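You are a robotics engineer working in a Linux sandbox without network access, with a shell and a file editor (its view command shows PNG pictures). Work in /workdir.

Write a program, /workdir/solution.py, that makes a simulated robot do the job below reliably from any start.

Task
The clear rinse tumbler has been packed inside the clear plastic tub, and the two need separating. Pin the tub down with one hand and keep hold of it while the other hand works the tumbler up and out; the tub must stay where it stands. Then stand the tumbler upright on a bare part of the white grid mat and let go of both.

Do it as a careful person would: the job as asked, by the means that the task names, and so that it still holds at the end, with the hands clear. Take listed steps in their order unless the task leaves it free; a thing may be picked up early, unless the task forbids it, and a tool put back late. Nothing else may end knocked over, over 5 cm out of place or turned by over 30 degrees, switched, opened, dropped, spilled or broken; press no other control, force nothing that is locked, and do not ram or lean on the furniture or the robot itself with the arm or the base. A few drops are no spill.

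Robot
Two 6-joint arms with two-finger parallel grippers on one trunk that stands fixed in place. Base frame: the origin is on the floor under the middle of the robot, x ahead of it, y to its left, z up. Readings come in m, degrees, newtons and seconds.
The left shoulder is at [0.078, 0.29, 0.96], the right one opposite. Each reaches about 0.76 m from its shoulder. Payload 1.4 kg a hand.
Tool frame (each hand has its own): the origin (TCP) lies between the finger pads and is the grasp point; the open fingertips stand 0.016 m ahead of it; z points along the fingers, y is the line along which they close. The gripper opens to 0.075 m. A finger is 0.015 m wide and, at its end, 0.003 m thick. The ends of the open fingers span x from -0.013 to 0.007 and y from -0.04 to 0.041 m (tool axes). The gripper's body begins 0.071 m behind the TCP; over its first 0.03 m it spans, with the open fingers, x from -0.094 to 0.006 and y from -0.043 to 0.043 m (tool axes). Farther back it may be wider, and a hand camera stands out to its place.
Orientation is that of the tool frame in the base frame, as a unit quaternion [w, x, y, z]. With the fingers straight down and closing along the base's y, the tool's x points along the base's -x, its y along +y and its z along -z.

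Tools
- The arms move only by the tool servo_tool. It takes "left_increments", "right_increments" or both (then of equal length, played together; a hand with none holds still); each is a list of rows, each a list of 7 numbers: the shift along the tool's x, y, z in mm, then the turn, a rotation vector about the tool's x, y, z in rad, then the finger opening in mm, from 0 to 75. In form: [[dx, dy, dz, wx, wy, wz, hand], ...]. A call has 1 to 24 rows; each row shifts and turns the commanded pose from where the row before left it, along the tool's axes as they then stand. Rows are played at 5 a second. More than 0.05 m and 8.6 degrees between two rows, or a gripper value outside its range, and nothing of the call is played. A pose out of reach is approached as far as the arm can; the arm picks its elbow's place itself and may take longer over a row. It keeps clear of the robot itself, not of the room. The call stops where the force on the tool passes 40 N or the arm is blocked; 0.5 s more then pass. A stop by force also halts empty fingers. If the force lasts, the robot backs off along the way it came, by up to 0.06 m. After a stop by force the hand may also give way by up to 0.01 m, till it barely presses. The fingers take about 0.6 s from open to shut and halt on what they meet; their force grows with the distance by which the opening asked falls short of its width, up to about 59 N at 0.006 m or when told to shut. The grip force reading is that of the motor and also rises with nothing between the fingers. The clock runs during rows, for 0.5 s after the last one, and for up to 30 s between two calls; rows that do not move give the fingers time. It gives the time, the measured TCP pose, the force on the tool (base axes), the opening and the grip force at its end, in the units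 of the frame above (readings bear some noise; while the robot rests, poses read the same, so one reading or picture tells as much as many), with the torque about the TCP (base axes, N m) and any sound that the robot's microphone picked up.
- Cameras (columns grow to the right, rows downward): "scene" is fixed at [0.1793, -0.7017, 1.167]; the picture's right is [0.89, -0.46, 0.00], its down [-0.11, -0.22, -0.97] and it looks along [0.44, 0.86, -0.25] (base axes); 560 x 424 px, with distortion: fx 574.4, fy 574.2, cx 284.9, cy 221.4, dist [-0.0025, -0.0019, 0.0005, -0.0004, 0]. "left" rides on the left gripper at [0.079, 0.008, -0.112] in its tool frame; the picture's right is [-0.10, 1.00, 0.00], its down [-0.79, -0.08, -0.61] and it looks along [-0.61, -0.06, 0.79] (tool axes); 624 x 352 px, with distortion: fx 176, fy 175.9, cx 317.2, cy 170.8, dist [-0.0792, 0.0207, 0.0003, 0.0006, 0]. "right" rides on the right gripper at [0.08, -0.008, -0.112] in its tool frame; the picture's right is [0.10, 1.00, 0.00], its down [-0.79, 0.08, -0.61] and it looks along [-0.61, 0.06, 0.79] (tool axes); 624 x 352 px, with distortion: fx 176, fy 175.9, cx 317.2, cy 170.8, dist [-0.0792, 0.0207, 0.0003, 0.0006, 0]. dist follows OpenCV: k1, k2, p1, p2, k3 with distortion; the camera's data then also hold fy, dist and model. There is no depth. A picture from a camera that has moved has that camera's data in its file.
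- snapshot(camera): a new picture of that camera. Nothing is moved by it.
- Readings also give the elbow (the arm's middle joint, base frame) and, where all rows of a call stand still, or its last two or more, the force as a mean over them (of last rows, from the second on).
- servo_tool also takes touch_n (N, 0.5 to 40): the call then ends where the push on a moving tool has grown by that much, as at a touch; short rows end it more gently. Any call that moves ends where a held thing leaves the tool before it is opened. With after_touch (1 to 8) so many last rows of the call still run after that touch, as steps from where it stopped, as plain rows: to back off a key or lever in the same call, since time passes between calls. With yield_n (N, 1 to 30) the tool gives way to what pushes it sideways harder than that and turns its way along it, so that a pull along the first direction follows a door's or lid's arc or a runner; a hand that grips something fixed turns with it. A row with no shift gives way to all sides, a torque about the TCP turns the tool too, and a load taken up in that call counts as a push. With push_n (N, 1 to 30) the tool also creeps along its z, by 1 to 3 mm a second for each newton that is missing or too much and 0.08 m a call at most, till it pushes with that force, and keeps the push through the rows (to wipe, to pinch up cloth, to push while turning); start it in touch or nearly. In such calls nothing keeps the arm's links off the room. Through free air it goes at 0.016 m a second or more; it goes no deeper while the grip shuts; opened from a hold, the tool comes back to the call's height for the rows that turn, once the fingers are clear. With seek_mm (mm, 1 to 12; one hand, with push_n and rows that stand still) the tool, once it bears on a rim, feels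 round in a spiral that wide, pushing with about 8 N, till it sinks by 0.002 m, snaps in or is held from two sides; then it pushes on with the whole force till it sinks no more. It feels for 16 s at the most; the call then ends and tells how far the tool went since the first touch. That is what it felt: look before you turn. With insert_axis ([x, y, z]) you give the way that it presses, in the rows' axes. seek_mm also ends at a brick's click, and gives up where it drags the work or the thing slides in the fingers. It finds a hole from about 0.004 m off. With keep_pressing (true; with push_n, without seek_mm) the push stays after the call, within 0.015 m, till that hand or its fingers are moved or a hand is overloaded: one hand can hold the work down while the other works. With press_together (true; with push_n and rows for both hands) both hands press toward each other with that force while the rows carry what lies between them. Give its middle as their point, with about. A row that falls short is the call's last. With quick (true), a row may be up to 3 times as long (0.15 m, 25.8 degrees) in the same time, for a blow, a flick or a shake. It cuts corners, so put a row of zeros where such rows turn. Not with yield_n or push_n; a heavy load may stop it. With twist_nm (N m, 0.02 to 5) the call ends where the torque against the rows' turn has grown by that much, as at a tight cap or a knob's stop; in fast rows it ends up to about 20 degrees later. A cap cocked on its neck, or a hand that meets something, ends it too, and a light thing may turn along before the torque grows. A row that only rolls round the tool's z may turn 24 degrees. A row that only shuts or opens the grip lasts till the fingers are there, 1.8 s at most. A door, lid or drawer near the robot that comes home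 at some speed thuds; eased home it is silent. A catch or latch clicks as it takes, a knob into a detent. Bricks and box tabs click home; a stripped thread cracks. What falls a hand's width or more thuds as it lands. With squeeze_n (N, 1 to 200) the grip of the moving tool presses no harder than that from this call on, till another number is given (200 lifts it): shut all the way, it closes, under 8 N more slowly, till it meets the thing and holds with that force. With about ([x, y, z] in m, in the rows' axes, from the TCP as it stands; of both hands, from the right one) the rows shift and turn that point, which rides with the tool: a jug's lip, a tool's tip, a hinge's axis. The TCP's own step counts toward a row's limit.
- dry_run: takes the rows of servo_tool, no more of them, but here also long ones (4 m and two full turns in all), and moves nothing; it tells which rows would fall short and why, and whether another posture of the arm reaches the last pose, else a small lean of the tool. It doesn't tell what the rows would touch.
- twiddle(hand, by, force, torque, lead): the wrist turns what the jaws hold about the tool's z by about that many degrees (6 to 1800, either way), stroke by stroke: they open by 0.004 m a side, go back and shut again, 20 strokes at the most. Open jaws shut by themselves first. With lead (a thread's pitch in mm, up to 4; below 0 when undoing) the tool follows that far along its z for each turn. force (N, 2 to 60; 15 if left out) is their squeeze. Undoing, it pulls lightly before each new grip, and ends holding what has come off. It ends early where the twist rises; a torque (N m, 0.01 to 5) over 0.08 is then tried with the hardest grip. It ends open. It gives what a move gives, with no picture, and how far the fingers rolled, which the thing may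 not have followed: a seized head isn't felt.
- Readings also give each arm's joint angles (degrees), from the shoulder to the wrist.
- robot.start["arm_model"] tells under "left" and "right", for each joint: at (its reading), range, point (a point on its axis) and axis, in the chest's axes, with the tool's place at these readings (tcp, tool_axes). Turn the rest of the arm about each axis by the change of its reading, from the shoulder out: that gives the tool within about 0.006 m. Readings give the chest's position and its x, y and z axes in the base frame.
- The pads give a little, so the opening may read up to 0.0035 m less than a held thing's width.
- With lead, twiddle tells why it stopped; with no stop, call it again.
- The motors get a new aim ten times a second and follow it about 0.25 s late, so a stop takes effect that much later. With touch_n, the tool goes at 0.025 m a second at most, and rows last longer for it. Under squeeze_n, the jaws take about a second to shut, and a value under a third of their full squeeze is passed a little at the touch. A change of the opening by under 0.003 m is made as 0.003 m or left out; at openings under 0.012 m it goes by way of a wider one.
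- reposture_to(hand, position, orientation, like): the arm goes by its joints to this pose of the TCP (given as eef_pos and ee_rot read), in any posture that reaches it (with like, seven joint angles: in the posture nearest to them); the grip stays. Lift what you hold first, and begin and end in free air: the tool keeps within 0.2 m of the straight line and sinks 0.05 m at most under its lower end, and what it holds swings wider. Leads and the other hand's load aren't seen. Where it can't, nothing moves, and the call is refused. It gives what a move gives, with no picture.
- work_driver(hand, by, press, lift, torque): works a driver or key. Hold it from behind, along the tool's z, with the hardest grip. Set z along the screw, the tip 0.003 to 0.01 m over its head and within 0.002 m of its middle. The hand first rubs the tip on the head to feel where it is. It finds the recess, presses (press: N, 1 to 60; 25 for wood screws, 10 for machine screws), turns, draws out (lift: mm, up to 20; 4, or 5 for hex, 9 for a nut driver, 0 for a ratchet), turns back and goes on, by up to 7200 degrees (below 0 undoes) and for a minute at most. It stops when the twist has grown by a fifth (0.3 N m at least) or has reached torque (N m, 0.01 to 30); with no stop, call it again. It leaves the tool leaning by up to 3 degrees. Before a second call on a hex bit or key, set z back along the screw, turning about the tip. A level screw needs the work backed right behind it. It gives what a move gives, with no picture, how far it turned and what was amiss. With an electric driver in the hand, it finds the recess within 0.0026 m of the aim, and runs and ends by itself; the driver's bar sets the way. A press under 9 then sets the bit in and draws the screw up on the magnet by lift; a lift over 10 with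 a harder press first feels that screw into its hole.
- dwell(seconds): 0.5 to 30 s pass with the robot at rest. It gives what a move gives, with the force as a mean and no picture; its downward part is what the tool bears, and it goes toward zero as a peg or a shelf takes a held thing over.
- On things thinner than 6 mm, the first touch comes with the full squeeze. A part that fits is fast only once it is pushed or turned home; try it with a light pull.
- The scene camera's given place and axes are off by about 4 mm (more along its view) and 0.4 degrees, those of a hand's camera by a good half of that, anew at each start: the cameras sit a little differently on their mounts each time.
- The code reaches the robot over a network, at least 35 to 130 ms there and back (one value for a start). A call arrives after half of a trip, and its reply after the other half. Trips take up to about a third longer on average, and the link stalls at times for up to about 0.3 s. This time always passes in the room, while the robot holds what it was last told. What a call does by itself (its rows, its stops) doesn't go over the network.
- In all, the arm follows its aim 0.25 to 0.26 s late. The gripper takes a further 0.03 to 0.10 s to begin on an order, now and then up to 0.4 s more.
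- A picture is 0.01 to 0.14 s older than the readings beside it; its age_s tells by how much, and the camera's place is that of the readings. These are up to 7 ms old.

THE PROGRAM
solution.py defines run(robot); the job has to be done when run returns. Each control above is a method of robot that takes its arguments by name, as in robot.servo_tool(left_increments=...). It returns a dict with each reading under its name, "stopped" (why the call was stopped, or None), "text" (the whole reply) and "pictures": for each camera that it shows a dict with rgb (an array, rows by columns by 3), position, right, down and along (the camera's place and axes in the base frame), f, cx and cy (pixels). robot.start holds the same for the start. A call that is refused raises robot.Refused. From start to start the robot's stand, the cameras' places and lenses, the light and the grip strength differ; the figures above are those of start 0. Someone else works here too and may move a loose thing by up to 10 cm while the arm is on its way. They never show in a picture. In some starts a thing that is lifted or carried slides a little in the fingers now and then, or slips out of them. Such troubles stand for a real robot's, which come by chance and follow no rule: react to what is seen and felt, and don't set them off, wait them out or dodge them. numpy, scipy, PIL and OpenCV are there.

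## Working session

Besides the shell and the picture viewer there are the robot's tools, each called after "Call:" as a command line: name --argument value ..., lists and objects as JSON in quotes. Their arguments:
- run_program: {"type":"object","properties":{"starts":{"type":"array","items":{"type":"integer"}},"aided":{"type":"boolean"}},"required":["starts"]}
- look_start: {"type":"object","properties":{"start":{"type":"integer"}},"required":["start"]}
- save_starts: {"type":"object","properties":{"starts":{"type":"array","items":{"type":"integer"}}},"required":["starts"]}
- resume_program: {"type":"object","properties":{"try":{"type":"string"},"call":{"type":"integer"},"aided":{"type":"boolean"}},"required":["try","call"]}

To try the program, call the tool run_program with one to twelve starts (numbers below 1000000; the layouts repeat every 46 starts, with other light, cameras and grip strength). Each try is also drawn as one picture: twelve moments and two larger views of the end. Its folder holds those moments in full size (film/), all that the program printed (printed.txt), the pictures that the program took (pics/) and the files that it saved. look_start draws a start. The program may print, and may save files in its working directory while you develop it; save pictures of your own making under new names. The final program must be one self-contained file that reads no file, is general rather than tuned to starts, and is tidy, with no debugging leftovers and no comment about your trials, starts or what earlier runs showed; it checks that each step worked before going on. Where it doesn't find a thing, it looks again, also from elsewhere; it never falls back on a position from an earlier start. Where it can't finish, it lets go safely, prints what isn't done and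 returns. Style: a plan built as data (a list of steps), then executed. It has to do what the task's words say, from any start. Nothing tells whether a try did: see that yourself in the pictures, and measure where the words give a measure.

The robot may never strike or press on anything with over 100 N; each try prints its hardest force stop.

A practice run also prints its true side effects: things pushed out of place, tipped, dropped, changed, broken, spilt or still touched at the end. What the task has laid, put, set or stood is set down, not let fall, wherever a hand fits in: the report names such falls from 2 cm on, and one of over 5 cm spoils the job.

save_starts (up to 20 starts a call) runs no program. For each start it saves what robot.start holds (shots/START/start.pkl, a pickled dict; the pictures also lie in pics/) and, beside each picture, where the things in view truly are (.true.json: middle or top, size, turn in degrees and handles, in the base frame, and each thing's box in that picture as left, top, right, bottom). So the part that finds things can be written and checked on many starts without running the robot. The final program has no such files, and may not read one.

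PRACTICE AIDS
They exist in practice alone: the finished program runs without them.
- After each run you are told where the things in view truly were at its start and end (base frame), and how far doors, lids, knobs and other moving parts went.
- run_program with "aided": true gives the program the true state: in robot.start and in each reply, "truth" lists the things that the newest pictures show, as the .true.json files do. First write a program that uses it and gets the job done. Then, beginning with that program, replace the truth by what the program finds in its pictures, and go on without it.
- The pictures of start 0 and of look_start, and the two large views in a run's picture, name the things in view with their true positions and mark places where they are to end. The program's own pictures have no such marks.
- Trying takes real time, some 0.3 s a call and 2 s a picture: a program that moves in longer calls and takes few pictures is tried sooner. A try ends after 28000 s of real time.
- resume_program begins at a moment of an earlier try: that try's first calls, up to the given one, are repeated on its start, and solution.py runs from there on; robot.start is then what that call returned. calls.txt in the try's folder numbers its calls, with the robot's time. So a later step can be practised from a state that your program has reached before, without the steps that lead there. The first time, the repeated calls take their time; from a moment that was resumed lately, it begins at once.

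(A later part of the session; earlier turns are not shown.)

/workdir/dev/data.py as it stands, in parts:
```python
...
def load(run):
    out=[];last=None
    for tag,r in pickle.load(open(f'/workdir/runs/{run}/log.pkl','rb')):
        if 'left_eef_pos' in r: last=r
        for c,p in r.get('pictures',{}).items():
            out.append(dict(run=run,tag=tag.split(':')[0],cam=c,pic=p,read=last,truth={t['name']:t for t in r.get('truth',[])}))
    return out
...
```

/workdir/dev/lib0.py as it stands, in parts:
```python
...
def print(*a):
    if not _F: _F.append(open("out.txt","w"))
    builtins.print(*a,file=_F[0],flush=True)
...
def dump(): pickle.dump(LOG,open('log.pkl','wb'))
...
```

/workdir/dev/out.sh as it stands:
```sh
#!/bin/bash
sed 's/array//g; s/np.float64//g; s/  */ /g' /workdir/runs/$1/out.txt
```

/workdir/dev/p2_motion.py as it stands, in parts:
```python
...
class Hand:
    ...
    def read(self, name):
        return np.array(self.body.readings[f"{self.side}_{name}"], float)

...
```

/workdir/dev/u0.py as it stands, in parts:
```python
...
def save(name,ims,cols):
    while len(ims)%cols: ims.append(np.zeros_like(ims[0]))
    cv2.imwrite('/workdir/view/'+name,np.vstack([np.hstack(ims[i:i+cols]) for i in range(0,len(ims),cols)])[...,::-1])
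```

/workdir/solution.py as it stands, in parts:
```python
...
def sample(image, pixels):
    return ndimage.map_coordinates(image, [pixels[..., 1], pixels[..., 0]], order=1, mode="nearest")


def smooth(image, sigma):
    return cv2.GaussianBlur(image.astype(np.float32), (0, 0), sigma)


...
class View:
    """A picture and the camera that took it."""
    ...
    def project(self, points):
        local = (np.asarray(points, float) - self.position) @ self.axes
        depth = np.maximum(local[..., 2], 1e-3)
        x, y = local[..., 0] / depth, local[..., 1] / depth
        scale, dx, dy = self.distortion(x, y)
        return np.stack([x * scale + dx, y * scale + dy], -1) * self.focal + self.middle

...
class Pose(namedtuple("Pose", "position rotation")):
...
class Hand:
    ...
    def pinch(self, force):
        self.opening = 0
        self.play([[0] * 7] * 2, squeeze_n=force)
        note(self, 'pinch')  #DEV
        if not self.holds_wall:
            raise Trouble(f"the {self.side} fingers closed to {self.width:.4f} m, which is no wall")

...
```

Call:
run_program --starts '[232,236,230]' --aided true

```text
start 232: the program ran to its end; ended at 105 s after 58 calls; force stops 0; side effects: none; picture: runs/037_start232/film.png
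truly, at the start (base frame, m): box for scraps middle [0.445, 0.02, 0.79], turned 90.0 degrees; brush glass middle [0.445, 0.045, 0.811], turned 90.0 degrees; grid mat middle [0.654, 0.099, 0.761], turned 90.0 degrees; lid middle [0.37, -0.22, 0.773], turned 90.0 degrees; lid of the pale pink ink cube middle [0.603, 0.31, 0.778], turned 102.0 degrees; pale pink ink cube middle [0.603, 0.31, 0.772], turned 102.0 degrees; sealed pack of lily dies middle [0.613, 0.346, 0.762], turned 86.0 degrees
truly, at the end (base frame, m): box for scraps middle [0.447, 0.03, 0.79], turned 89.0 degrees; brush glass middle [0.57, 0.217, 0.808], turned 83.0 degrees; grid mat middle [0.654, 0.099, 0.761], turned 90.0 degrees; lid of the pale pink ink cube middle [0.603, 0.31, 0.778], turned 102.0 degrees; pale pink ink cube middle [0.603, 0.31, 0.772], turned 102.0 degrees; sealed pack of lily dies middle [0.613, 0.346, 0.762], turned 86.0 degrees; lid middle [0.37, -0.22, 0.773], turned 90.0 degrees; oblong acrylic block middle [0.688, 0.202, 0.767], turned 82.0 degrees; solid lily stamp middle [0.655, 0.378, 0.763], turned 22.0 degrees; lid of the blush ink cube middle [0.646, -0.157, 0.776], turned 60.0 degrees; lily shading stamp middle [0.722, 0.37, 0.775], turned -66.0 degrees; blush ink cube middle [0.646, -0.157, 0.77], turned 60.0 degrees; square acrylic block middle [0.721, 0.37, 0.768], turned 114.0 degrees; long border stamp middle [0.762, 0.256, 0.765], turned 62.0 degrees; bud cluster stamp middle [0.782, 0.243, 0.764], turned 62.0 degrees; short border stamp middle [0.78, 0.212, 0.764], turned 152.0 degrees
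truly, parts that move: lid of the clear case of red inks turns from 0 (shut) to 150 (open) degrees: -0 at the start, -0 to -0 on the way, -0 at the end
The tumbler stands on the mat and the tub is where it stood.

start 236: the program ran to its end; ended at 106 s after 56 calls; force stops 0; side effects: none; picture: runs/037_start236/film.png
truly, at the start (base frame, m): box for scraps middle [0.395, -0.03, 0.79], turned 90.0 degrees; brush glass middle [0.395, -0.005, 0.811], turned 90.0 degrees; grid mat middle [0.604, 0.049, 0.761], turned 90.0 degrees; lid middle [0.32, -0.27, 0.773], turned 90.0 degrees; lid of the pale pink ink cube middle [0.553, 0.26, 0.778], turned 102.0 degrees; pale pink ink cube middle [0.553, 0.26, 0.772], turned 102.0 degrees; lid of the blush ink cube middle [0.596, -0.207, 0.776], turned 60.0 degrees; blush ink cube middle [0.596, -0.207, 0.77], turned 60.0 degrees; sealed pack of lily dies middle [0.563, 0.296, 0.762], turned 86.0 degrees
truly, at the end (base frame, m): box for scraps middle [0.395, -0.027, 0.79], turned 91.0 degrees; brush glass middle [0.511, 0.172, 0.808], turned 84.0 degrees; grid mat middle [0.604, 0.049, 0.761], turned 90.0 degrees; lid of the pale pink ink cube middle [0.553, 0.26, 0.778], turned 102.0 degrees; pale pink ink cube middle [0.553, 0.26, 0.772], turned 102.0 degrees; sealed pack of lily dies middle [0.563, 0.296, 0.762], turned 86.0 degrees; lid middle [0.32, -0.27, 0.773], turned 90.0 degrees; oblong acrylic block middle [0.638, 0.152, 0.767], turned 82.0 degrees; solid lily stamp middle [0.605, 0.327, 0.763], turned 22.0 degrees; lid of the blush ink cube middle [0.596, -0.207, 0.776], turned 60.0 degrees; blush ink cube middle [0.596, -0.207, 0.77], turned 60.0 degrees; lily shading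 stamp middle [0.672, 0.32, 0.775], turned -66.0 degrees; square acrylic block middle [0.671, 0.32, 0.768], turned 114.0 degrees; long border stamp middle [0.712, 0.206, 0.765], turned 62.0 degrees; sheet of card with two stamped lilies middle [0.636, -0.005, 0.762], its own corners [[0.774, -0.115, 0.762], [0.777, 0.101, 0.762], [0.498, 0.105, 0.762], [0.494, -0.11, 0.762]], 100% lying open; bud cluster stamp middle [0.732, 0.193, 0.764], turned 62.0 degrees
truly, parts that move: lid of the clear case of red inks turns from 0 (shut) to 150 (open) degrees: -0 at the start, -0 to -0 on the way, -0 at the end; clear door of the stamping platform turns from 0 (shut) to 170 (open) degrees: -0.3 at the start, -0.3 to -0.3 on the way, -0.3 at the end
The tumbler stands on the mat and the tub is where it stood.

start 230: the program ran to its end; ended at 108 s after 59 calls; force stops 0; side effects: none; picture: runs/037_start230/film.png
truly, at the start (base frame, m): box for scraps middle [0.495, -0.03, 0.79], turned 90.0 degrees; brush glass middle [0.495, -0.005, 0.811], turned 90.0 degrees; grid mat middle [0.704, 0.05, 0.761], turned 90.0 degrees; lid middle [0.42, -0.27, 0.773], turned 90.0 degrees; lid of the pale pink ink cube middle [0.653, 0.26, 0.778], turned 102.0 degrees; pale pink ink cube middle [0.653, 0.26, 0.772], turned 102.0 degrees
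truly, at the end (base frame, m): box for scraps middle [0.495, -0.031, 0.79], turned 90.0 degrees; brush glass middle [0.621, 0.171, 0.808], turned 85.0 degrees; grid mat middle [0.704, 0.05, 0.761], turned 90.0 degrees; lid of the pale pink ink cube middle [0.653, 0.26, 0.778], turned 102.0 degrees; pale pink ink cube middle [0.653, 0.26, 0.772], turned 102.0 degrees; sealed pack of lily dies middle [0.663, 0.297, 0.762], turned 86.0 degrees; lid middle [0.42, -0.27, 0.773], turned 90.0 degrees; oblong acrylic block middle [0.738, 0.152, 0.767], turned 83.0 degrees; solid lily stamp middle [0.705, 0.328, 0.763], turned 22.0 degrees; lid of the blush ink cube middle [0.696, -0.206, 0.776], turned 60.0 degrees; blush ink cube middle [0.696, -0.206, 0.77], turned 60.0 degrees; lily shading stamp middle [0.771, 0.32, 0.775], turned -66.0 degrees; square acrylic block middle [0.771, 0.32, 0.768], turned 114.0 degrees; bud cluster stamp middle [0.832, 0.193, 0.764], turned 62.0 degrees; short border stamp middle [0.83, 0.162, 0.764], turned 152.0 degrees; lid of the clear case of red inks middle [0.739, -0.231, 0.781], turned to -0.0 degrees (shut 0.0, open 150.0)
truly, parts that move: lid of the clear case of red inks turns from 0 (shut) to 150 (open) degrees: -0 at the start, -0 to -0 on the way, -0 at the end
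The tumbler stands on the mat and the tub is where it stood.
```

```bash
cd /workdir && cp dev/final_candidate_1.py solution.py && dev/out.sh 037_start232 | cut -c1-215 | sed 's/bru\[/[/; s/ t0//g'
```

```text
STEP find the tumbler
 #1 1.9 l move [0.3899 0.1387 0.9712] e[-0.1 -1.3 1.2] [-0.1 -0.1 0.1] F[2.2, -1.8, 0.9] w0.0265 g0.1 [0.445, 0.045, 0.811] y90.0 box[0.445, 0.02, 0.79] y90.0
 look left skew [0.6 2.5 1.8]
 sight [0.444 0.0445 0.8659] [-0. 0.] 0.97
 tubfit [0.4434 0.021 0.7689] [-0.025 -1. ] 0.7
STEP find a bare part of the mat
 #3 7.3 l move [0.3903 0.1397 0.9697] e[ 0.3 -0.3 -0.3] [0. 0.1 0.1] F[3.4, -2.5, 1.2] w0.0265 g0.1 [0.445, 0.045, 0.811] y90.0 box[0.445, 0.02, 0.79] y90.0
 look left skew [0.4 2.7 1.4]
 place [0.56 0.2155 0.7712]
 #5 9.8 l move [0.4946 0.2169 0.9211] e[-0.4 1.4 -0.1] [ 0. 0.1 -0.2] F[-4.7, 0.3, -1.0] w0.0265 g0.1 [0.445, 0.045, 0.811] y90.0 box[0.445, 0.02, 0.79] y90.0
 look left skew [-1.1 3. 1. ]
 chosen [0.5735 0.214 0.7717] 0.0586
STEP reach for the tumbler
 #7 12.8 r move [ 0.4301 -0.1529 0.9169] e[ 0.3 0.7 -0.1] [-0.1 -0.3 0. ] F[-6.0, -0.7, -1.3] w0.0262 g0.0 [0.445, 0.045, 0.811] y90.0 box[0.445, 0.02, 0.79] y90.0
 #8 15.0 l move [0.4404 0.083 0.9507] e[-0.2 1.6 -2.2] [ 0.2 0.4 -0. ] F[-0.1, 0.3, -2.4] w0.0265 g0.0 [0.445, 0.045, 0.811] y90.0 box[0.445, 0.02, 0.79] y90.0
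 look left skew [0.7 2.6 1.4]
 sight [0.4415 0.0408 0.8682] [-0. -0.] 1.0
 tubfit [0.4412 0.0169 0.7712] [-0.015 -1. ] 0.7
 tilt 32.0
 #10 18.0 l move [0.4376 0.0769 0.9033] e[-0.1 -0.8 0.1] [ 0.1 -0.4 -0. ] F[2.6, -1.7, 1.6] w0.0265 g0.0 [0.445, 0.045, 0.811] y90.0 box[0.445, 0.02, 0.79] y90.0
 look left skew [0.6 2.4 1.4]
 close [0.4411 0.0397 0.8678] [-0. 0.] 0.96 [-0.4 -1.1 -0.4]
 #12 21.3 l move [0.4378 0.0766 0.8674] e[0.5 0. 0.6] [-0.2 -0. -0. ] F[0.0, 0.6, 0.9] w0.0265 g0.1 [0.445, 0.045, 0.811] y90.0 box[0.445, 0.02, 0.79] y90.0
 #13 22.5 l move [0.4382 0.0765 0.8551] e[ 0.9 -0.1 0.3] [-0.2 -0.1 -0. ] F[0.4, -0.5, 1.5] w0.0265 g0.1 [0.445, 0.045, 0.811] y90.0 box[0.445, 0.02, 0.79] y90.0
STEP pin the tub
 #14 24.3 r move [ 0.4306 -0.0593 0.9199] e[ 0.1 -0.3 1.1] [ 0. 0. -0.3] F[-6.3, -4.4, -2.1] w0.0262 g0.1 [0.445, 0.045, 0.811] y90.0 box[0.445, 0.02, 0.79] y90.0
 look right skew [-0.5 0.6 0.2]
 close [0.4473 0.053 0.8552] [-0. 0.] 0.74 [ 6.2 13.3 -12.6]
 #16 26.5 r move [ 0.4363 -0.0474 0.9053] e[-0.4 -1.7 -0.9] [-0.3 0.3 0.2] F[-4.8, -3.4, -2.5] w0.0262 g0.2 [0.445, 0.045, 0.811] y90.0 box[0.445, 0.02, 0.79] y90.0
 look right skew [-0.5 0.8 0.2]
 close [0.4469 0.0534 0.8558] [-0. 0.] 0.74 [-0.3 0.3 0.6]
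 #18 29.1 r move [ 0.437 -0.0454 0.856 ] e[ 0.6 -0.1 1.1] [ 0.3 -0.2 0.3] F[-0.2, -0.9, 1.9] w0.0262 g0.0 [0.445, 0.045, 0.811] y90.0 box[0.445, 0.02, 0.79] y90.0
 #19 31.1 r move [ 0.4348 -0.0458 0.8169] e[-1.6 -0.5 -2. ] [-0.4 0.2 -0.2] F[-1.0, -1.2, 1.3] w0.0262 g0.0 [0.445, 0.045, 0.811] y90.0 box[0.445, 0.02, 0.79] y90.0
 #20 32.3 r move [ 0.4357 -0.0447 0.8071] e[-0.7 0.6 0.2] [ 0.1 -0. -0.1] F[-0.9, 0.0, 2.4] w0.0262 g0.0 [0.445, 0.045, 0.811] y90.0 box[0.445, 0.02, 0.79] y90.0
 #21 33.9 r pinch [ 0.4355 -0.0446 0.8066] F[-1.8, -2.6, 2.1] w0.006 g50.9 [0.445, 0.051, 0.812] y90.0 box[0.445, 0.026, 0.79] y90.0
 #22 36.0 r move [ 0.436 -0.0458 0.8036] e[ 0.5 -1.2 -3. ] [-0.1 0. -0. ] F[1.1, 0.5, 15.1] w0.0057 g51.4 [0.446, 0.051, 0.813] y90.0 box[0.446, 0.027, 0.79] y90.0
STEP take hold of the tumbler
 #23 37.2 l pinch [0.441 0.0816 0.8523] F[0.1, 0.2, 2.5] w0.0057 g54.8 [0.448, 0.054, 0.813] y87.0 t3 box[0.447, 0.027, 0.79] y88.0
 gap 57
STEP draw the tumbler out
 #24 40.4 l move [0.4425 0.0829 0.8558] e[1.5 1.3 1.5] [-0.2 -0. 0.7] F[-0.5, 0.7, -5.6] w0.0057 g55.3 [0.448, 0.053, 0.815] y87.0 t3 box[0.447, 0.027, 0.79] y88.0
 pull 4.0 3.5 [ 0.1 0.5 15. ] [0.1 0.1 0. ]
 #25 43.2 l move [0.4422 0.0826 0.8578] e[1.2 1. 0. ] [-0.1 -0. 0.6] F[1.0, -0.5, -6.1] w0.0057 g55.2 [0.448, 0.053, 0.817] y87.0 t3 box[0.447, 0.027, 0.79] y88.0
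 pull 4.0 5.5 [ 0.7 0. 15.1] [0.2 0.1 0. ]
 #26 46.0 l move [0.442 0.0822 0.8591] e[ 1. 0.6 -0.7] [-0.1 -0. 0.4] F[0.8, -0.7, -6.0] w0.0057 g55.0 [0.448, 0.053, 0.818] y87.0 t2 box[0.447, 0.027, 0.79] y88.0
 pull 4.0 6.8 [ 0.1 0.7 14.3] [0.3 0.1 0. ]
 #27 48.8 l move [0.4417 0.0821 0.8601] e[ 0.7 0.5 -1. ] [-0.1 -0. 0.4] F[0.3, -0.6, -6.5] w0.0057 g54.9 [0.447, 0.053, 0.819] y87.0 t2 box[0.447, 0.027, 0.79] y89.0
 pull 4.0 7.8 [ 1.1 0. 14.7] [0.3 0.1 0. ]
 #28 51.5 l move [0.4416 0.0822 0.8611] e[ 0.6 0.6 -1. ] [-0.1 -0. 0.4] F[1.0, -0.3, -6.5] w0.0057 g55.0 [0.447, 0.053, 0.82] y87.0 t2 box[0.447, 0.027, 0.79] y89.0
 pull 4.0 8.8 [-0.4 0.4 13.9] [0.3 0.1 0. ]
 #29 54.3 l move [0.4415 0.0822 0.8621] e[ 0.5 0.6 -1. ] [-0.1 0. 0.3] F[0.1, -0.2, -5.8] w0.0057 g55.1 [0.447, 0.053, 0.821] y87.0 t2 box[0.447, 0.027, 0.79] y89.0
 pull 4.0 9.8 [ 0.3 0.2 15. ] [0.3 0.1 0. ]
 #30 57.1 l move [0.4414 0.0824 0.8628] e[ 0.4 0.8 -1.3] [-0.1 0.1 0.3] F[2.1, 0.3, -6.3] w0.0057 g55.1 [0.447, 0.053, 0.822] y87.0 t2 box[0.447, 0.027, 0.79] y89.0
 pull 4.0 10.5 [ 0.8 -0.1 14.7] [0.4 0.1 0. ]
 #31 59.9 l move [0.4413 0.0824 0.8633] e[ 0.3 0.8 -1.5] [-0.1 0.1 0.3] F[0.8, 0.7, -6.5] w0.0057 g54.7 [0.447, 0.053, 0.822] y87.0 t2 box[0.447, 0.027, 0.79] y89.0
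 pull 4.0 11.0 [ 1. 0. 14.9] [0.4 0.1 0. ]
 #32 62.6 l move [0.4409 0.0822 0.8647] e[-0.1 0.6 -0.6] [0.1 0.2 0.5] F[2.6, -0.9, -7.0] w0.0057 g55.2 [0.447, 0.054, 0.823] y87.0 t2 box[0.446, 0.027, 0.79] y89.0
 pull 5.0 12.4 [ 0. 0.5 15.4] [ 0.4 0.1 -0.1]
 #33 65.4 l move [0.4412 0.0824 0.8661] e[ 0.2 0.8 -0.6] [0. 0.2 0.2] F[0.7, -0.5, -6.1] w0.0057 g55.2 [0.446, 0.054, 0.825] y87.0 t2 box[0.446, 0.027, 0.79] y89.0
 pull 5.0 13.8 [ 0.4 1.1 16. ] [0.4 0.1 0. ]
 #34 68.2 l move [0.4409 0.0819 0.8725] e[-0.1 0.3 4.4] [-0.4 -0.2 0.1] F[-0.3, -0.7, -5.5] w0.0057 g55.1 [0.447, 0.053, 0.832] y87.0 t3 box[0.446, 0.027, 0.79] y89.0
 pull 5.0 20.2 [ 0.9 -0.1 14.9] [ 0.4 0.1 -0.1]
 #35 71.0 l move [0.4417 0.0815 0.8785] e[ 0.7 -0.1 4. ] [-0.2 -0.1 0.3] F[1.0, 0.2, -4.9] w0.0057 g54.1 [0.447, 0.052, 0.838] y87.0 t3 box[0.446, 0.027, 0.79] y89.0
 pull 5.0 26.2 [ 0.1 0.7 15.2] [ 0.4 0.1 -0.1]
 #36 72.6 l move [0.4381 0.0834 0.9012] e[-2.9 1.8 -1.1] [0.4 0.6 0.2] F[0.0, 0.8, -5.0] w0.0057 g55.0 [0.443, 0.055, 0.86] y87.0 t2 box[0.446, 0.027, 0.79] y89.0
 #37 74.3 l move [0.4394 0.0833 0.9316] e[ 1.3 -0.1 -0.2] [-0.2 0.4 -0. ] F[-0.3, -0.6, -4.6] w0.0057 g55.6 [0.441, 0.052, 0.89] y82.0 t2 box[0.446, 0.027, 0.79] y89.0
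STEP carry it to the mat
 #38 76.7 l move [0.5057 0.1691 0.9334] e[-2.8 -1.8 1.6] [ 0.2 -0.3 0.2] F[-5.3, 0.9, -3.9] w0.0057 g54.9 [0.506, 0.135, 0.893] y82.0 t2 box[0.446, 0.027, 0.79] y89.0
 look left skew [-0.4 3.1 1.2]
 room 0.0488 0.774 [0.5585 0.2185 0.774 ]
 #40 79.3 l move [0.5703 0.2525 0.9333] e[0.6 1.6 1.5] [-0.1 -0.5 -0.4] F[-5.0, -0.1, -4.4] w0.0057 g54.6 [0.571, 0.215, 0.893] y82.0 t2 box[0.446, 0.027, 0.79] y89.0
STEP set it down
 #41 80.9 l move [0.5711 0.2515 0.8863] e[1.4 0.6 0.6] [ 0.2 -0. -0.2] F[-4.8, 0.1, -0.7] w0.0057 g55.1 [0.572, 0.217, 0.847] y83.0 t2 box[0.446, 0.027, 0.79] y89.0
 look left skew [-1.9 2.6 1.2]
 mat z 0.7743 0.7717
 #43 82.9 l move [0.5703 0.252 0.8694] e[0.6 1.1 1.1] [-0.3 -0. 0.3] F[0.4, 0.2, -0.5] w0.0057 g55.0 [0.571, 0.218, 0.829] y83.0 t1 box[0.446, 0.027, 0.79] y89.0
 #44 85.3 l move [0.5696 0.2507 0.8502] e[-0.1 -0.2 -0.1] [ 0. 0.1 -0.1] F[0.2, 0.8, 0.1] w0.0057 g55.5 [0.57, 0.218, 0.81] y83.0 t1 box[0.446, 0.027, 0.79] y89.0
 down 3 0.6 -0.1 [0.57, 0.218, 0.81] y83
 #45 86.9 l move [0.5702 0.2505 0.8486] e[ 0.5 -0.4 3.3] [ 0.1 -0. 0.2] F[3.3, 0.7, 2.4] w0.0057 g54.8 [0.57, 0.217, 0.808] y83.0 t1 box[0.446, 0.027, 0.79] y89.0
 down 8 2.9 3.3 [0.57, 0.217, 0.808] y8
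 #46 88.7 l move [0.5703 0.251 0.8481] e[0.6 0.1 7.8] [ 0. -0.2 -0. ] F[2.5, -0.4, 5.3] w0.0057 g54.7 [0.57, 0.217, 0.808] y83.0 t1 box[0.446, 0.027, 0.79] y89.0
 down 13 5.8 7.8 [0.57, 0.217, 0.808] y8
 #47 89.8 l move [0.57 0.2511 0.8477] e[-0.3 0.1 -0.4] [ 0.1 0.1 -0.1] F[0.3, -0.7, 3.4] w0.0057 g54.9 [0.57, 0.217, 0.808] y83.0 t1 box[0.446, 0.027, 0.79] y89.0
STEP let go of the tumbler
 #48 91.4 l open [0.5718 0.2506 0.8476] F[1.6, -0.7, 2.2] w0.0258 g0.0 [0.57, 0.217, 0.808] y83.0 box[0.446, 0.027, 0.79] y89.0
 #49 93.4 l move [0.5733 0.2501 0.882 ] e[ 1.5 -0.5 -5.6] [ 0. -0. -0.1] F[2.2, 0.3, -2.2] w0.0258 g0.1 [0.57, 0.217, 0.808] y83.0 box[0.446, 0.027, 0.79] y89.0
 #50 95.0 l move [0.5371 0.2544 0.944 ] e[1.4 0.7 3.1] [-0.1 -0.6 -0. ] F[4.2, -0.4, 0.5] w0.0258 g0.0 [0.57, 0.217, 0.808] y83.0 box[0.446, 0.027, 0.79] y89.0
 look left skew [-2.4 2.9 0.9]
 sight [0.569 0.216 0.8655] [-0. 0.] 0.82
 stands [-4.5 2. 1.9] 0.0
STEP let go of the tub
 #52 98.5 r move [ 0.4365 -0.042 0.8061] e[1. 3.2 2.4] [ 1. -0.1 -0.1] F[-2.4, -2.4, 1.9] w0.0057 g50.6 [0.57, 0.217, 0.808] y83.0 box[0.447, 0.029, 0.79] y89.0
 #53 100.5 r open [ 0.4367 -0.0412 0.8072] F[0.0, 0.1, 0.3] w0.0255 g0.0 [0.57, 0.217, 0.808] y83.0 box[0.447, 0.03, 0.79] y89.0
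 #54 102.4 r move [ 0.435 -0.0421 0.8428] e[-1.7 -0.9 -4.4] [-0.3 0.6 0. ] F[0.4, -0.3, -1.9] w0.0255 g0.0 [0.57, 0.217, 0.808] y83.0 box[0.447, 0.03, 0.79] y89.0
 #55 104.0 r move [ 0.4282 -0.0474 0.9133] e[1.1 2.4 1.4] [ 0.1 -0.1 -0. ] F[5.6, 2.7, -0.6] w0.0255 g0.0 [0.57, 0.217, 0.808] y83.0 box[0.447, 0.03, 0.79] y89.0
STEP make sure that the tub is where it stood
 #56 105.0 r move [ 0.4375 -0.0468 0.9113] e[ 1.1 -1.5 4.4] [ 0.3 -0.8 -0.4] F[-5.7, -3.3, -1.1] w0.0255 g0.0 [0.57, 0.217, 0.808] y83.0 box[0.447, 0.03, 0.79] y89.0
 look right skew [-0.4 0.9 0. ]
 tub [-4.5 8. 0. ] 0.39
cpu 12.396125346
```

```bash
cd /workdir && python - <<'E'
from PIL import Image
import glob
fs=sorted(glob.glob('runs/037_start232/pics/*_right.png'))+sorted(glob.glob('runs/037_start230/pics/*_right.png'))[2:3]
print(fs)
ims=[Image.open(f) for f in fs[1:]]
W=Image.new('RGB',(624*2,352*2))
for i,im in enumerate(ims[:4]): W.paste(im,((i%2)*624,(i//2)*352))
W.save('/tmp/a.png')
E
```

```text
['runs/037_start232/pics/000_right.png', 'runs/037_start232/pics/019_right.png', 'runs/037_start232/pics/021_right.png', 'runs/037_start232/pics/075_right.png', 'runs/037_start230/pics/021_right.png']
```

View /tmp/a.png

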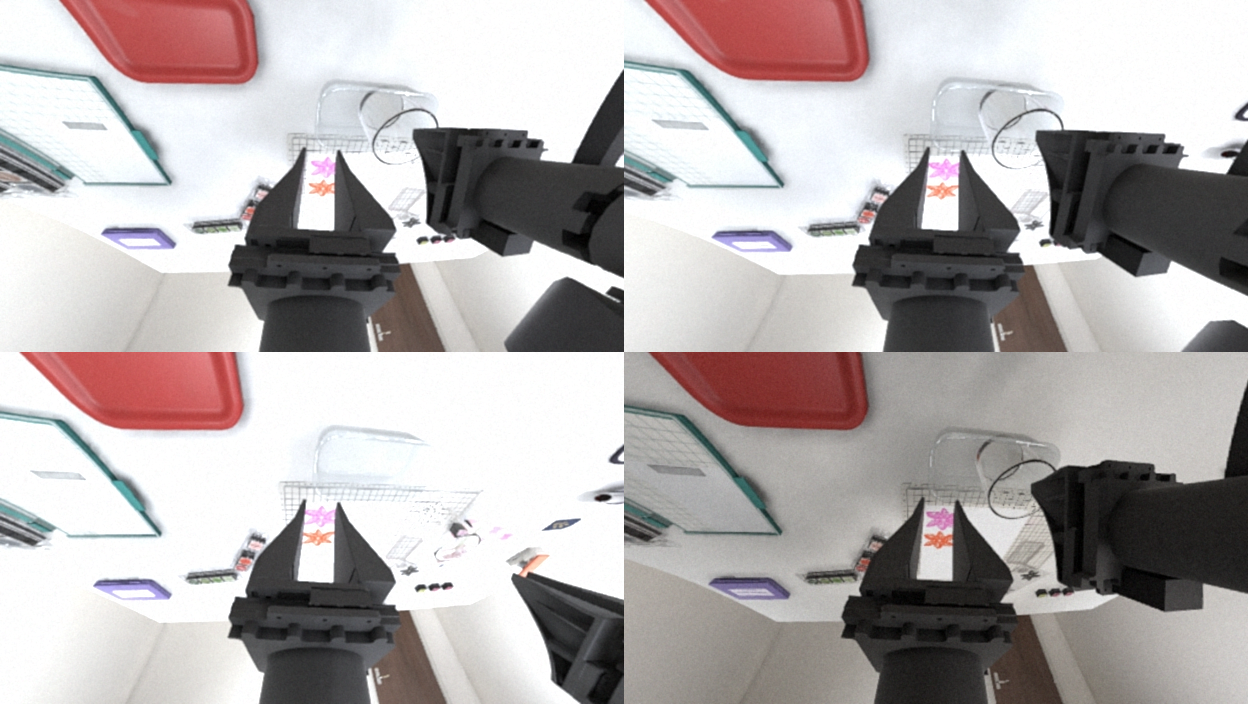

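```bash
cd /workdir && cat > dev/pinchdata.py <<'E'
import sys,glob,re,pickle,numpy as np
sys.path.insert(0,'/workdir')
import solution as S
from scipy.spatial.transform import Rotation
def tr(r,name):
    for x in r.get('truth',[]):
        if x['name']==name: return np.r_[x['centre'],x['yaw']]
D=[]
for d in sorted(sum([glob.glob(f'/workdir/runs/{a}_*') for a in sys.argv[1:]],[])):
    try: L=pickle.load(open(d+'/log.pkl','rb'))
    except FileNotFoundError: continue
    rec=dict(name=d[14:],views={'left':[],'right':[]},start=L[0][1]); last=dict(L[0][1]); 
    for i,(k,r) in enumerate(L[1:],1):
        if k=='note':
            if r['tag']=='pinch' and r['side'] not in rec:
                rec[r['side']]=dict(before=prev,after=last,skew=r['skew'])
            continue
        prev=last; last=dict(last); last.update({a:b for a,b in r.items() if a!='pictures'})
        if k.endswith('snapshot'):
            s=list(r['pictures'])[0]
            if s in rec: continue
            sk=next((n['skew'] for kk,n in L[i:] if kk=='note' and n['side']==s),None)
            rec['views'][s].append(dict(step=k,pic=r['pictures'][s],skew=sk,read=last))
    if 'left' in rec and 'right' in rec: D.append(rec)
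pickle.dump(D,open('/tmp/pinch.pkl','wb')); print(len(D))
E
python dev/pinchdata.py 016 017 020 026 027 028 031 032 033 034 035 037
python - <<'E'
import pickle,numpy as np
D=pickle.load(open('/tmp/pinch.pkl','rb'))
print([d['name'] for d in D])
r=D[-1]; print(r['right']['after']['truth'][:2]); print({k:v for k,v in r['views']['right'][-1]['pic'].items() if k!='rgb'})
E
```

```text
Traceback (most recent call last):
  File "/workdir/dev/pinchdata.py", line 23, in <module>
    rec['views'][s].append(dict(step=k,pic=r['pictures'][s],skew=sk,read=last))
    ~~~~~~~~~~~~^^^
KeyError: 'scene'
Traceback (most recent call last):
  File "<stdin>", line 2, in <module>
FileNotFoundError: [Errno 2] No such file or directory: '/tmp/pinch.pkl'
```

```bash
cd /workdir && sed -i 's/if s in rec: continue/if s in rec or s=="scene": continue/' dev/pinchdata.py && python dev/pinchdata.py 016 017 020 026 027 028 031 032 033 034 035 037
python - <<'E'
import pickle,numpy as np
D=pickle.load(open('/tmp/pinch.pkl','rb'))
print([d['name'] for d in D])
r=D[-1]; print(r['right']['after']['truth'][:2]); print({k:v for k,v in r['views']['right'][-1]['pic'].items() if k!='rgb'})
E
```

```text
63
['016_start110', '016_start111', '016_start112', '016_start113', '017_start110', '017_start112', '017_start114', '017_start115', '020_start116', '020_start117', '020_start118', '020_start120', '020_start121', '026_start125', '026_start127', '026_start128', '026_start129', '026_start130', '026_start131', '026_start132', '026_start133', '027_start130', '027_start131', '027_start132', '027_start134', '027_start135', '027_start136', '027_start137', '027_start138', '028_start127', '028_start132', '028_start134', '028_start137', '028_start138', '028_start139', '031_start138', '031_start140', '031_start141', '031_start143',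 '031_start148', '032_start150', '032_start151', '032_start152', '032_start153', '032_start154', '032_start155', '033_start153', '033_start156', '033_start157', '033_start158', '033_start160', '033_start161', '034_start153', '034_start163', '034_start164', '034_start167', '035_start158', '035_start163', '035_start164', '035_start167', '037_start230', '037_start232', '037_start236']
[{'name': 'box for scraps', 'centre': [0.395, -0.028, 0.79], 'size': [0.162, 0.09, 0.061], 'yaw': 90.0, 'tilt': 0, 'foot_top_z': [0.76, 0.821]}, {'name': 'brush glass', 'centre': [0.395, -0.003, 0.812], 'size': [0.08, 0.078, 0.092], 'yaw': 90.0, 'tilt': 0, 'foot_top_z': [0.765, 0.858]}]
{'position': array([ 0.2879, -0.1177,  1.0118]), 'right': array([-0.0998,  0.9921,  0.0763]), 'down': array([0.7066, 0.0167, 0.7075]), 'along': array([ 0.7006,  0.1245, -0.7026]), 'f': 176.0, 'cx': 317.2, 'cy': 170.8, 'fy': 175.9, 'dist': array([-0.0792,  0.0207,  0.0003,  0.0006,  0.    ]), 'model': 'radial', 'age_s': 0.02}
```

```bash
cd /workdir && cat > dev/pinch1.py <<'E'
import sys,pickle,numpy as np
sys.path.insert(0,'/workdir')
import solution as S
from scipy.spatial.transform import Rotation
np.set_printoptions(precision=1,suppress=True,linewidth=200)
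D=pickle.load(open('/tmp/pinch.pkl','rb'))
def tr(r,name):
    for x in r.get('truth',[]):
        if x['name']==name: return np.r_[x['centre'],x['yaw']]
def pose(r,s): return S.Pose(np.array(r[s+'_eef_pos']),Rotation.from_quat(np.roll(r[s+'_ee_rot'],-1)).as_matrix())
def gap_middle(view,p):
    y,z=np.meshgrid(np.arange(-0.03,0.0301,0.0002),np.arange(-0.02,0.0151,0.001))
    pts=p.position+np.stack([0*y,y,z],-1)@p.rotation.T
    g=np.gradient(S.sample(S.smooth(view.tone,0.7),view.project(pts)),axis=1)
    sh=np.arange(-70,71)
    sc=[-(g*np.roll(g[:,::-1],k,1)).sum() for k in sh]
    return sh[np.argmax(sc)]*0.0001
if __name__=='__main__':
  rows=[]
  for r in D:
    out={}
    for s in ('left','right'):
        out[s]=np.array([gap_middle(S.View(v['pic']),pose(v['read'],s)) for v in r['views'][s]])*1000
    b0=tr(r['right']['before'],'box for scraps'); b1=tr(r['right']['after'],'box for scraps')
    g0=tr(r['left']['before'],'brush glass'); g1=tr(r['left']['after'],'brush glass')
    if b0 is None: continue
    d=(b1-b0)*[1000,1000,1000,1]
    print(r['name'],d[[0,1,3]],out['right'],'|',((g1-g0)*[1000,1000,1000,1])[[0,1,3]],out['left'][:6])
    rows.append([d[1],np.median(out['right']),d[3],(g1-g0)[1]*1000,np.median(out['left'])])
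  rows=np.array(rows); rows=rows[np.abs(rows[:,2])<5]
  print(rows.mean(0),rows.std(0)); np.set_printoptions(precision=2); print(np.corrcoef(rows.T)); print(np.polyfit(rows[:,1],rows[:,0],1))
E
python dev/pinch1.py
```

```text
016_start110 [ 0. -1.  0.] [-1.1] | [0. 1. 1.] [0.2 0.2 0.3 0.4 0.2]
016_start111 [0. 1. 0.] [1.2] | [ 1.  2. -1.] [0.  0.  0.  0.1 0.2]
016_start112 [ 0. -2.  0.] [-1.  -0.5] | [ 1.  3. -1.] [-2.1 -2.  -2.2 -2.3 -2.4 -2.3]
016_start113 [ 0. -1.  0.] [-2.] | [ 5.  3. -4.] [-2.9 -2.9 -2.6 -2.7 -2.7]
017_start110 [ 0. -2.  0.] [-1.1] | [0. 2. 1.] [0.1 0.1 0.2 0.3 0.2]
017_start112 [-3. -3.  2.] [-1.  -1.2] | [ 0.  2. -1.] [-2.1 -2.  -2.1 -2.4 -2.3 -2.4]
017_start114 [ 0. -1.  0.] [1.] | [0. 2. 1.] [ 0.2  0.2  0.1  0.4 -0.2]
017_start115 [ 0. -2.  0.] [-1.8] | [1. 2. 0.] [-2.3 -2.2 -2.4 -2.2 -2.4]
020_start116 [ 0. -1.  0.] [1.4] | [1. 2. 0.] [0.4 0.2 0.1 0.  0. ]
020_start117 [0. 0. 0.] [0.5 0.5] | [0. 1. 0.] [-1.5 -1.4 -1.4 -1.3 -1.4 -1.2]
020_start118 [0. 0. 0.] [0.9] | [ 1.  3. -2.] [-0.5 -0.3 -0.5 -0.7 -0.5]
020_start120 [ 0. -2.  1.] [-1.5] | [0. 2. 0.] [ 0.   0.3  0.3  0.1 -0.1]
020_start121 [ 0. -2.  0.] [-0.4] | [0. 2. 0.] [1.2 1.2 1.6 1.2 1.3]
026_start125 [ 0. -1.  0.] [1.8] | [0. 1. 0.] [-0.8 -0.5 -0.7 -1.4 -0.8]
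026_start127 [10. -1. -9.] [-2.3] | [ 1.  0. -1.] [-3.2 -2.8 -3.1 -3.3 -3.6]
026_start128 [ 2. -4. -2.] [-4.8] | [ 4.  3. -3.] [-0.4 -0.5 -0.4 -0.7 -0.8]
026_start129 [ 0. -2.  0.] [-0.1] | [1. 3. 0.] [ 0.  -0.1  0.  -0.2  0. ]
026_start130 [ 5.  3. -4.] [1.3] | [ 4.  3. -3.] [-1.6 -1.7 -1.9 -1.5 -1.5]
026_start131 [ 4.  1. -3.] [0.3] | [ 5.  3. -4.] [-2.  -1.8 -1.7 -1.9 -1.9]
026_start132 [ 0. -4.  0.] [-4.1] | [ 1.  2. -1.] [-2.3 -2.  -1.9 -2.1 -1.9]
026_start133 [ 0. -2.  0.] [0.] | [ 4.  3. -3.] [-3.3 -3.1 -3.1 -3.1 -2.5]
027_start130 [0. 2. 0.] [1.5] | [ 4.  4. -4.] [-1.5 -1.6 -1.6 -1.6 -1.4]
027_start131 [0. 1. 0.] [0.4] | [ 3.  2. -3.] [-1.9 -1.8 -1.6 -1.8 -1.7]
027_start132 [-9. -4.  7.] [-4.2] | [-2. -4.  2.] [-2.3 -2.1 -2.  -2.3 -1.9]
027_start134 [-15.   2.  12.] [1.4] | [-5. -7.  7.] [-1.8 -1.6 -1.7 -2.2 -1.7]
027_start135 [-5. -2.  4.] [-1.8] | [-3. -1.  2.] [-3.7 -3.2 -3.3 -3.1 -3.3]
027_start136 [-2.  0.  2.] [0.4] | [0. 2. 0.] [-0.8 -0.9 -0.6 -1.1 -0.9]
027_start137 [-16.   1.  12.] [0.2] | [-3. -2.  3.] [-1.4 -1.6 -1.5 -1.2 -1.5]
027_start138 [-7. -1.  8.] [-2.1 -2.1] | [-1. -4.  2.] [-2.  -2.1 -2.6 -2.4 -1.8 -2.6]
028_start127 [ 6.  0. -4.] [-2.2] | [ 4.  5. -4.] [-3.1 -2.7 -2.9 -3.3 -3.2]
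028_start132 [-1. -3.  1.] [-4.1] | [-1.  2.  0.] [-2.3 -2.  -1.9 -2.2 -1.9]
028_start134 [-3.  3.  3.] [1.3] | [ 2.  1. -2.] [-1.8 -1.6 -1.6 -1.9 -1.9]
028_start137 [0. 1. 1.] [0.] | [ 4.  2. -5.] [-1.5 -1.3 -1.6 -1.4 -2.1]
028_start138 [-1.  0.  0.] [-2.3 -2.3] | [0. 0. 0.] [-1.9 -2.2 -2.2 -2.2 -2.2 -1.9]
028_start139 [-1.  0.  1.] [-0.8] | [ 2.  3. -3.] [-1.1 -1.  -1.  -0.9 -1.2]
031_start138 [ 0. -2.  0.] [-2.1 -2.5] | [0. 2. 0.] [-1.9 -2.  -2.4 -2.4 -2.1]
031_start140 [ 6. -3. -4.] [-2.8 -3. ] | [ 3.  5. -3.] [ 0.3  0.2  0.3 -0.3  0.3]
031_start141 [0. 4. 0.] [2.9 3.2] | [ 4.  4. -4.] [-1.4 -1.  -0.7 -1.1 -1.2]
031_start143 [-1.  0.  2.] [-2.1 -2.2] | [ 1.  2. -1.] [-3.2 -3.2 -3.  -3.3 -2.9]
031_start148 [0. 3. 1.] [1.2 1.5] | [ 1.  2. -1.] [0.6 0.9 0.7 0.8 0.8]
032_start150 [-1. -5.  1.] [-5.5 -5.5] | [ 3. -3. -3.] [2.  1.7 1.7 1.8 2. ]
032_start151 [0. 0. 1.] [-3.  -2.8] | [ 1.  2. -1.] [0.1 0.1 0.3 0.2 0.2]
032_start152 [0. 1. 1.] [-1.3 -1.2] | [0. 1. 0.] [-0.6 -0.5 -0.5 -0.6 -0.8]
032_start153 [-11.   3.  12.] [1. 1.] | [ -1. -13.   6.] [2.9 2.7 2.4 2.4 2.8 2.7]
032_start154 [-1.  3.  1.] [0.6] | [ 1.  2. -1.] [1.3 0.6 0.8 0.7 0.5]
032_start155 [0. 2. 1.] [ 0.1 -0.3] | [ 0.  1. -1.] [-0.2 -0.2 -0.4 -0.4 -0.7]
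033_start153 [0. 3. 1.] [1.3 1.7] | [ 1. -3. -1.] [2.9 2.7 2.3 2.8 2.7]
033_start156 [ 2.  0. -2.] [-0.9 -1. ] | [ 3.  4. -3.] [0.4 0.2 0.  0.  0.5]
033_start157 [ 2.  2. -2.] [1.  0.9] | [ 2.  2. -1.] [-1.3 -1.3 -1.  -1.2 -0.9]
033_start158 [0. 3. 0.] [0.1 0.4] | [ 2.  3. -2.] [-0.8 -0.9 -0.9 -0.9 -0.7]
033_start160 [ 2.  3. -2.] [0.9 1.3] | [ 3.  4. -3.] [-3.  -2.9 -3.  -3.2 -3.4]
033_start161 [0. 0. 0.] [-2.4 -2.3] | [ 4.  2. -4.] [-3.8 -3.7 -4.3 -3.8 -3.8]
034_start153 [ 0. -1.  0.] [1.4 1.3] | [1. 2. 0.] [2.9 2.8 2.4 3.1 2.9]
034_start163 [0. 2. 0.] [1.  0.9] | [ 2.  3. -2.] [3.5 3.3 3.1 3.1 2.9]
034_start164 [-2.  1.  2.] [-0.9 -1.1] | [0. 1. 0.] [-1.3 -1.2 -0.8 -1.1 -1.2]
034_start167 [-2.  0.  2.] [-2.3 -1.9] | [ 0.  2. -1.] [-1.3 -0.9 -1.  -1.  -1.2]
035_start158 [0. 3. 0.] [0.1 1. ] | [ 2.  4. -3.] [-0.2 -0.7 -0.7 -0.7 -0.7]
035_start163 [0. 1. 0.] [1.1 0.9] | [ 1.  3. -2.] [3.2 3.4 3.  3.1 2.9]
035_start164 [-2.  1.  2.] [-1.3 -1.2] | [0. 1. 0.] [-1.3 -1.2 -0.9 -1.4 -1.2]
035_start167 [-1.  0.  2.] [-2.1 -1.7] | [ 1.  1. -2.] [-1.  -0.9 -1.  -1.2 -1.2]
037_start230 [ 0. -2.  0.] [-2.4 -2.5] | [ 1.  4. -2.] [-0.6 -0.6 -0.8 -0.7 -0.6]
037_start232 [0. 6. 0.] [4.4 4.4] | [ 2.  3. -3.] [2.5 2.6 2.6 2.5 2.4]
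037_start236 [0. 2. 0.] [1.6] | [ 2.  2. -2.] [1.2 1.3 1.7 1.2 1.2]
[ 0.1 -0.5  0.2  2.1 -0.7] [2.2 1.9 1.5 1.5 1.6]
[[ 1.    0.75 -0.02  0.14  0.17]
 [ 0.75  1.   -0.05  0.17  0.32]
 [-0.02 -0.05  1.   -0.57 -0.  ]
 [ 0.14  0.17 -0.57  1.   -0.16]
 [ 0.17  0.32 -0.   -0.16  1.  ]]
[0.88 0.51]
```

```bash
cd /workdir && cat > dev/drift2.py <<'E'
import sys,glob,re,numpy as np
np.set_printoptions(precision=1,suppress=True,linewidth=200)
R=[]
for d in sorted(sum([glob.glob(f'/workdir/runs/{a}_*') for a in sys.argv[1:]],[])):
    try: T=open(d+'/out.txt').read().splitlines()
    except FileNotFoundError: continue
    step=None;seq=[]
    for l in T:
        if l.startswith('STEP'): step=l[5:]
        m=re.search(r'box\[([^\]]*)\] y(\S+) t(\S+)',l)
        if m and '#' in l:
            b=np.array([float(x) for x in m[1].split(',')]+[float(m[2])/1000])*1000
            w=l.split(); seq.append((step,w[2]+w[3],b[[0,1,3]]))
    if not seq: continue
    b0=seq[0][2]
    def first(st,tag):
        return next((i for i,s in enumerate(seq) if s[0].startswith(st) and s[1]==tag),None)
    ip=first('pin the','rpinch'); it=first('take','lpinch'); ic=first('carry','lmove'); iu=first('let go of the tub','rmove')
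    if None in (ip,it,ic,iu): continue
    idx=[0,ip-1,ip,ip+1,it,ic,iu-1,iu,len(seq)-1]
    P=np.array([seq[i][2]-b0 for i in idx]); dd=np.diff(P,axis=0)
    mx=max(np.linalg.norm((s[2]-b0)[:2]) for s in seq)
    R.append(np.r_[dd.ravel(),P[-1],mx])
    print(d[14:],' '.join(','.join(f'{v:.0f}' for v in x).rjust(8) for x in dd),'=',P[-1],round(mx,1))
R=np.array(R); print('            before    pinch    press     take     draw    carry   unload     open'); print(np.median(R,0)); print(R.mean(0)); print(R.std(0))
E
python dev/drift2.py 026 028 031 032 033 034 035 037
```

```text
026_start125    0,0,0   0,-1,0    0,0,0    0,0,0   -1,0,0    1,0,0    0,0,0    0,0,0 = [ 0. -1.  0.] 1.4
026_start127    0,0,0 10,-1,-9    1,0,0    0,0,0  -2,-2,3    1,0,0    0,0,0    0,0,0 = [10. -3. -6.] 11.2
026_start128    0,0,0  2,-4,-2    0,0,1   2,1,-2  -3,-1,3   1,-1,0    0,1,0    0,0,0 = [ 2. -4.  0.] 5.4
026_start129    0,0,0   0,-2,0    0,0,0    1,0,0    0,0,0   0,-1,0    0,1,0    0,0,0 = [ 1. -2.  0.] 3.2
026_start130    0,0,0   5,3,-4   0,-1,1   3,1,-3  -2,-1,3   1,-1,1    0,0,0    0,0,0 = [ 7.  1. -2.] 8.5
026_start131    0,0,0   4,1,-3    0,0,0   3,0,-4   -2,0,3    5,4,0    0,0,0    0,0,0 = [10.  5. -4.] 11.2
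026_start132    0,0,0   0,-4,0    0,0,0    1,0,0   1,-1,0    0,0,0    0,1,0    0,0,0 = [ 2. -4.  0.] 5.4
026_start133    0,0,0   0,-2,0    0,0,0   3,2,-3   -2,0,2    0,0,1    1,1,0    0,0,0 = [2. 1. 0.] 3.0
028_start127    0,0,0   6,0,-4   0,-1,1   2,1,-3  -2,-2,4    1,0,0    0,0,1   0,0,-1 = [ 7. -2. -2.] 8.0
028_start132    0,0,0  -1,-3,1    0,0,0    0,0,0  -1,-1,1    0,0,0    0,0,0    0,0,0 = [-2. -4.  2.] 4.5
028_start134    0,0,0   -3,3,3    0,0,0  1,-1,-2   0,-1,1    1,0,0    0,0,0    0,0,0 = [-1.  1.  2.] 4.2
028_start137    0,0,0    0,1,1    0,0,0  2,-1,-4   -3,0,3    0,0,0    1,1,1    0,0,0 = [0. 1. 1.] 2.0
028_start139    0,0,0   -1,0,1    0,0,0   2,0,-2   -2,0,2    0,0,0    0,0,0    0,0,0 = [-1.  0.  1.] 1.0
031_start138    0,0,0   0,-2,0    0,0,0    0,0,0   0,-1,1    0,0,0    0,1,0    0,0,0 = [ 0. -2.  1.] 3.2
031_start140    0,0,0  6,-3,-4    0,0,0   3,2,-2  -2,-3,4   0,-1,0    0,1,0    0,0,0 = [ 7. -4. -2.] 9.1
031_start141    0,0,0    0,4,0    0,0,1   2,1,-3  -2,-1,3    0,0,0    0,1,0    1,1,0 = [1. 6. 1.] 6.1
031_start143    0,0,0   -1,0,2    0,0,0    1,0,0    0,0,1    1,0,0    0,0,0    0,0,0 = [1. 0. 3.] 1.0
031_start148    0,0,0    0,3,1    0,0,1   1,0,-1   -1,1,1    1,1,0    0,0,0    0,0,0 = [1. 5. 2.] 5.1
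032_start151    0,0,0    0,0,1    0,1,0   1,0,-1    0,1,1    0,0,0   2,2,-1   0,-1,0 = [3. 3. 0.] 5.0
032_start152    0,0,0    0,1,1    0,0,0    0,0,0  -1,-1,1    0,0,0    0,0,0    0,0,0 = [-1.  0.  2.] 1.4
032_start154    0,0,0   -1,3,1    0,0,0   1,0,-1    0,1,1    1,1,0    0,2,0    0,0,0 = [1. 7. 1.] 7.1
032_start155    0,0,0    0,2,1    0,0,0   0,0,-1   0,-1,1    1,0,1    0,0,0   0,0,-1 = [1. 1. 1.] 2.0
033_start156    0,0,0   2,0,-2    0,0,1   2,0,-2  -3,-1,3   0,-1,0    0,0,0    0,0,0 = [ 1. -2.  0.] 4.1
033_start157    0,0,0   2,2,-2    0,0,0   2,0,-1   -8,6,6   2,0,-1    0,0,0    0,0,1 = [-2.  8.  3.] 8.9
033_start158    0,0,0    0,3,0    1,0,0   1,1,-1    0,1,1    1,0,0    1,1,0    1,1,0 = [5. 7. 0.] 8.6
033_start160    0,0,0   2,3,-2    0,0,1   2,1,-2    1,0,2    0,0,1    2,2,0    0,0,0 = [7. 6. 0.] 9.2
033_start161    0,0,0    0,0,0    0,0,0   3,0,-3  -2,-1,2   0,-1,0    0,1,0    0,0,0 = [ 1. -1. -1.] 3.0
034_start153    0,0,0   0,-1,0    0,0,0    1,0,0    0,1,0    1,0,0    0,1,0    0,0,0 = [2. 1. 0.] 2.2
035_start158    0,0,0    0,3,0    0,0,1   2,1,-2   -2,0,3    0,1,0    2,1,0    0,1,0 = [2. 7. 2.] 7.3
035_start163    0,0,0    0,1,0    0,1,1  1,-1,-2   -2,0,2   0,-1,1    0,2,0    0,0,0 = [-1.  2.  2.] 2.2
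035_start164    0,0,0   -2,1,2    0,0,0    0,0,0    0,0,0    0,0,0    0,0,0    0,0,0 = [-2.  1.  2.] 2.2
035_start167    0,0,0   -1,0,2   -1,0,0  1,-1,-1   0,-1,0    0,0,0    0,0,0    0,0,0 = [-1. -2.  1.] 2.8
037_start230    0,0,0   0,-2,0    0,0,1   1,0,-1   -1,0,0    0,0,0    0,1,0    0,0,0 = [ 0. -1.  0.] 2.2
037_start232    0,0,0    0,6,0    1,1,0   1,0,-2   -1,0,1    0,0,0    1,2,0    0,1,0 = [ 2. 10. -1.] 10.2
037_start236    0,0,0    0,2,0    0,0,0  1,-1,-1   -1,1,1    0,0,1    0,1,0    0,0,0 = [0. 3. 1.] 3.0
            before    pinch    press     take     draw    carry   unload     open
[ 0.   0.   0.   0.   0.   0.   0.   0.   0.   1.   0.  -1.  -1.   0.   1.   0.   0.   0.   0.   1.   0.   0.   0.   0.   1.   1.   0.   4.2]
[ 0.   0.   0.   0.8  0.5 -0.4  0.1  0.   0.3  1.3  0.2 -1.4 -1.3 -0.2  1.7  0.5  0.   0.1  0.3  0.7  0.   0.1  0.1 -0.   1.9  1.3  0.3  5. ]
[0.  0.  0.  2.5 2.3 2.2 0.3 0.4 0.5 1.  0.7 1.2 1.6 1.4 1.4 0.9 0.9 0.4 0.6 0.7 0.3 0.2 0.4 0.3 3.2 3.8 1.8 3.1]
```

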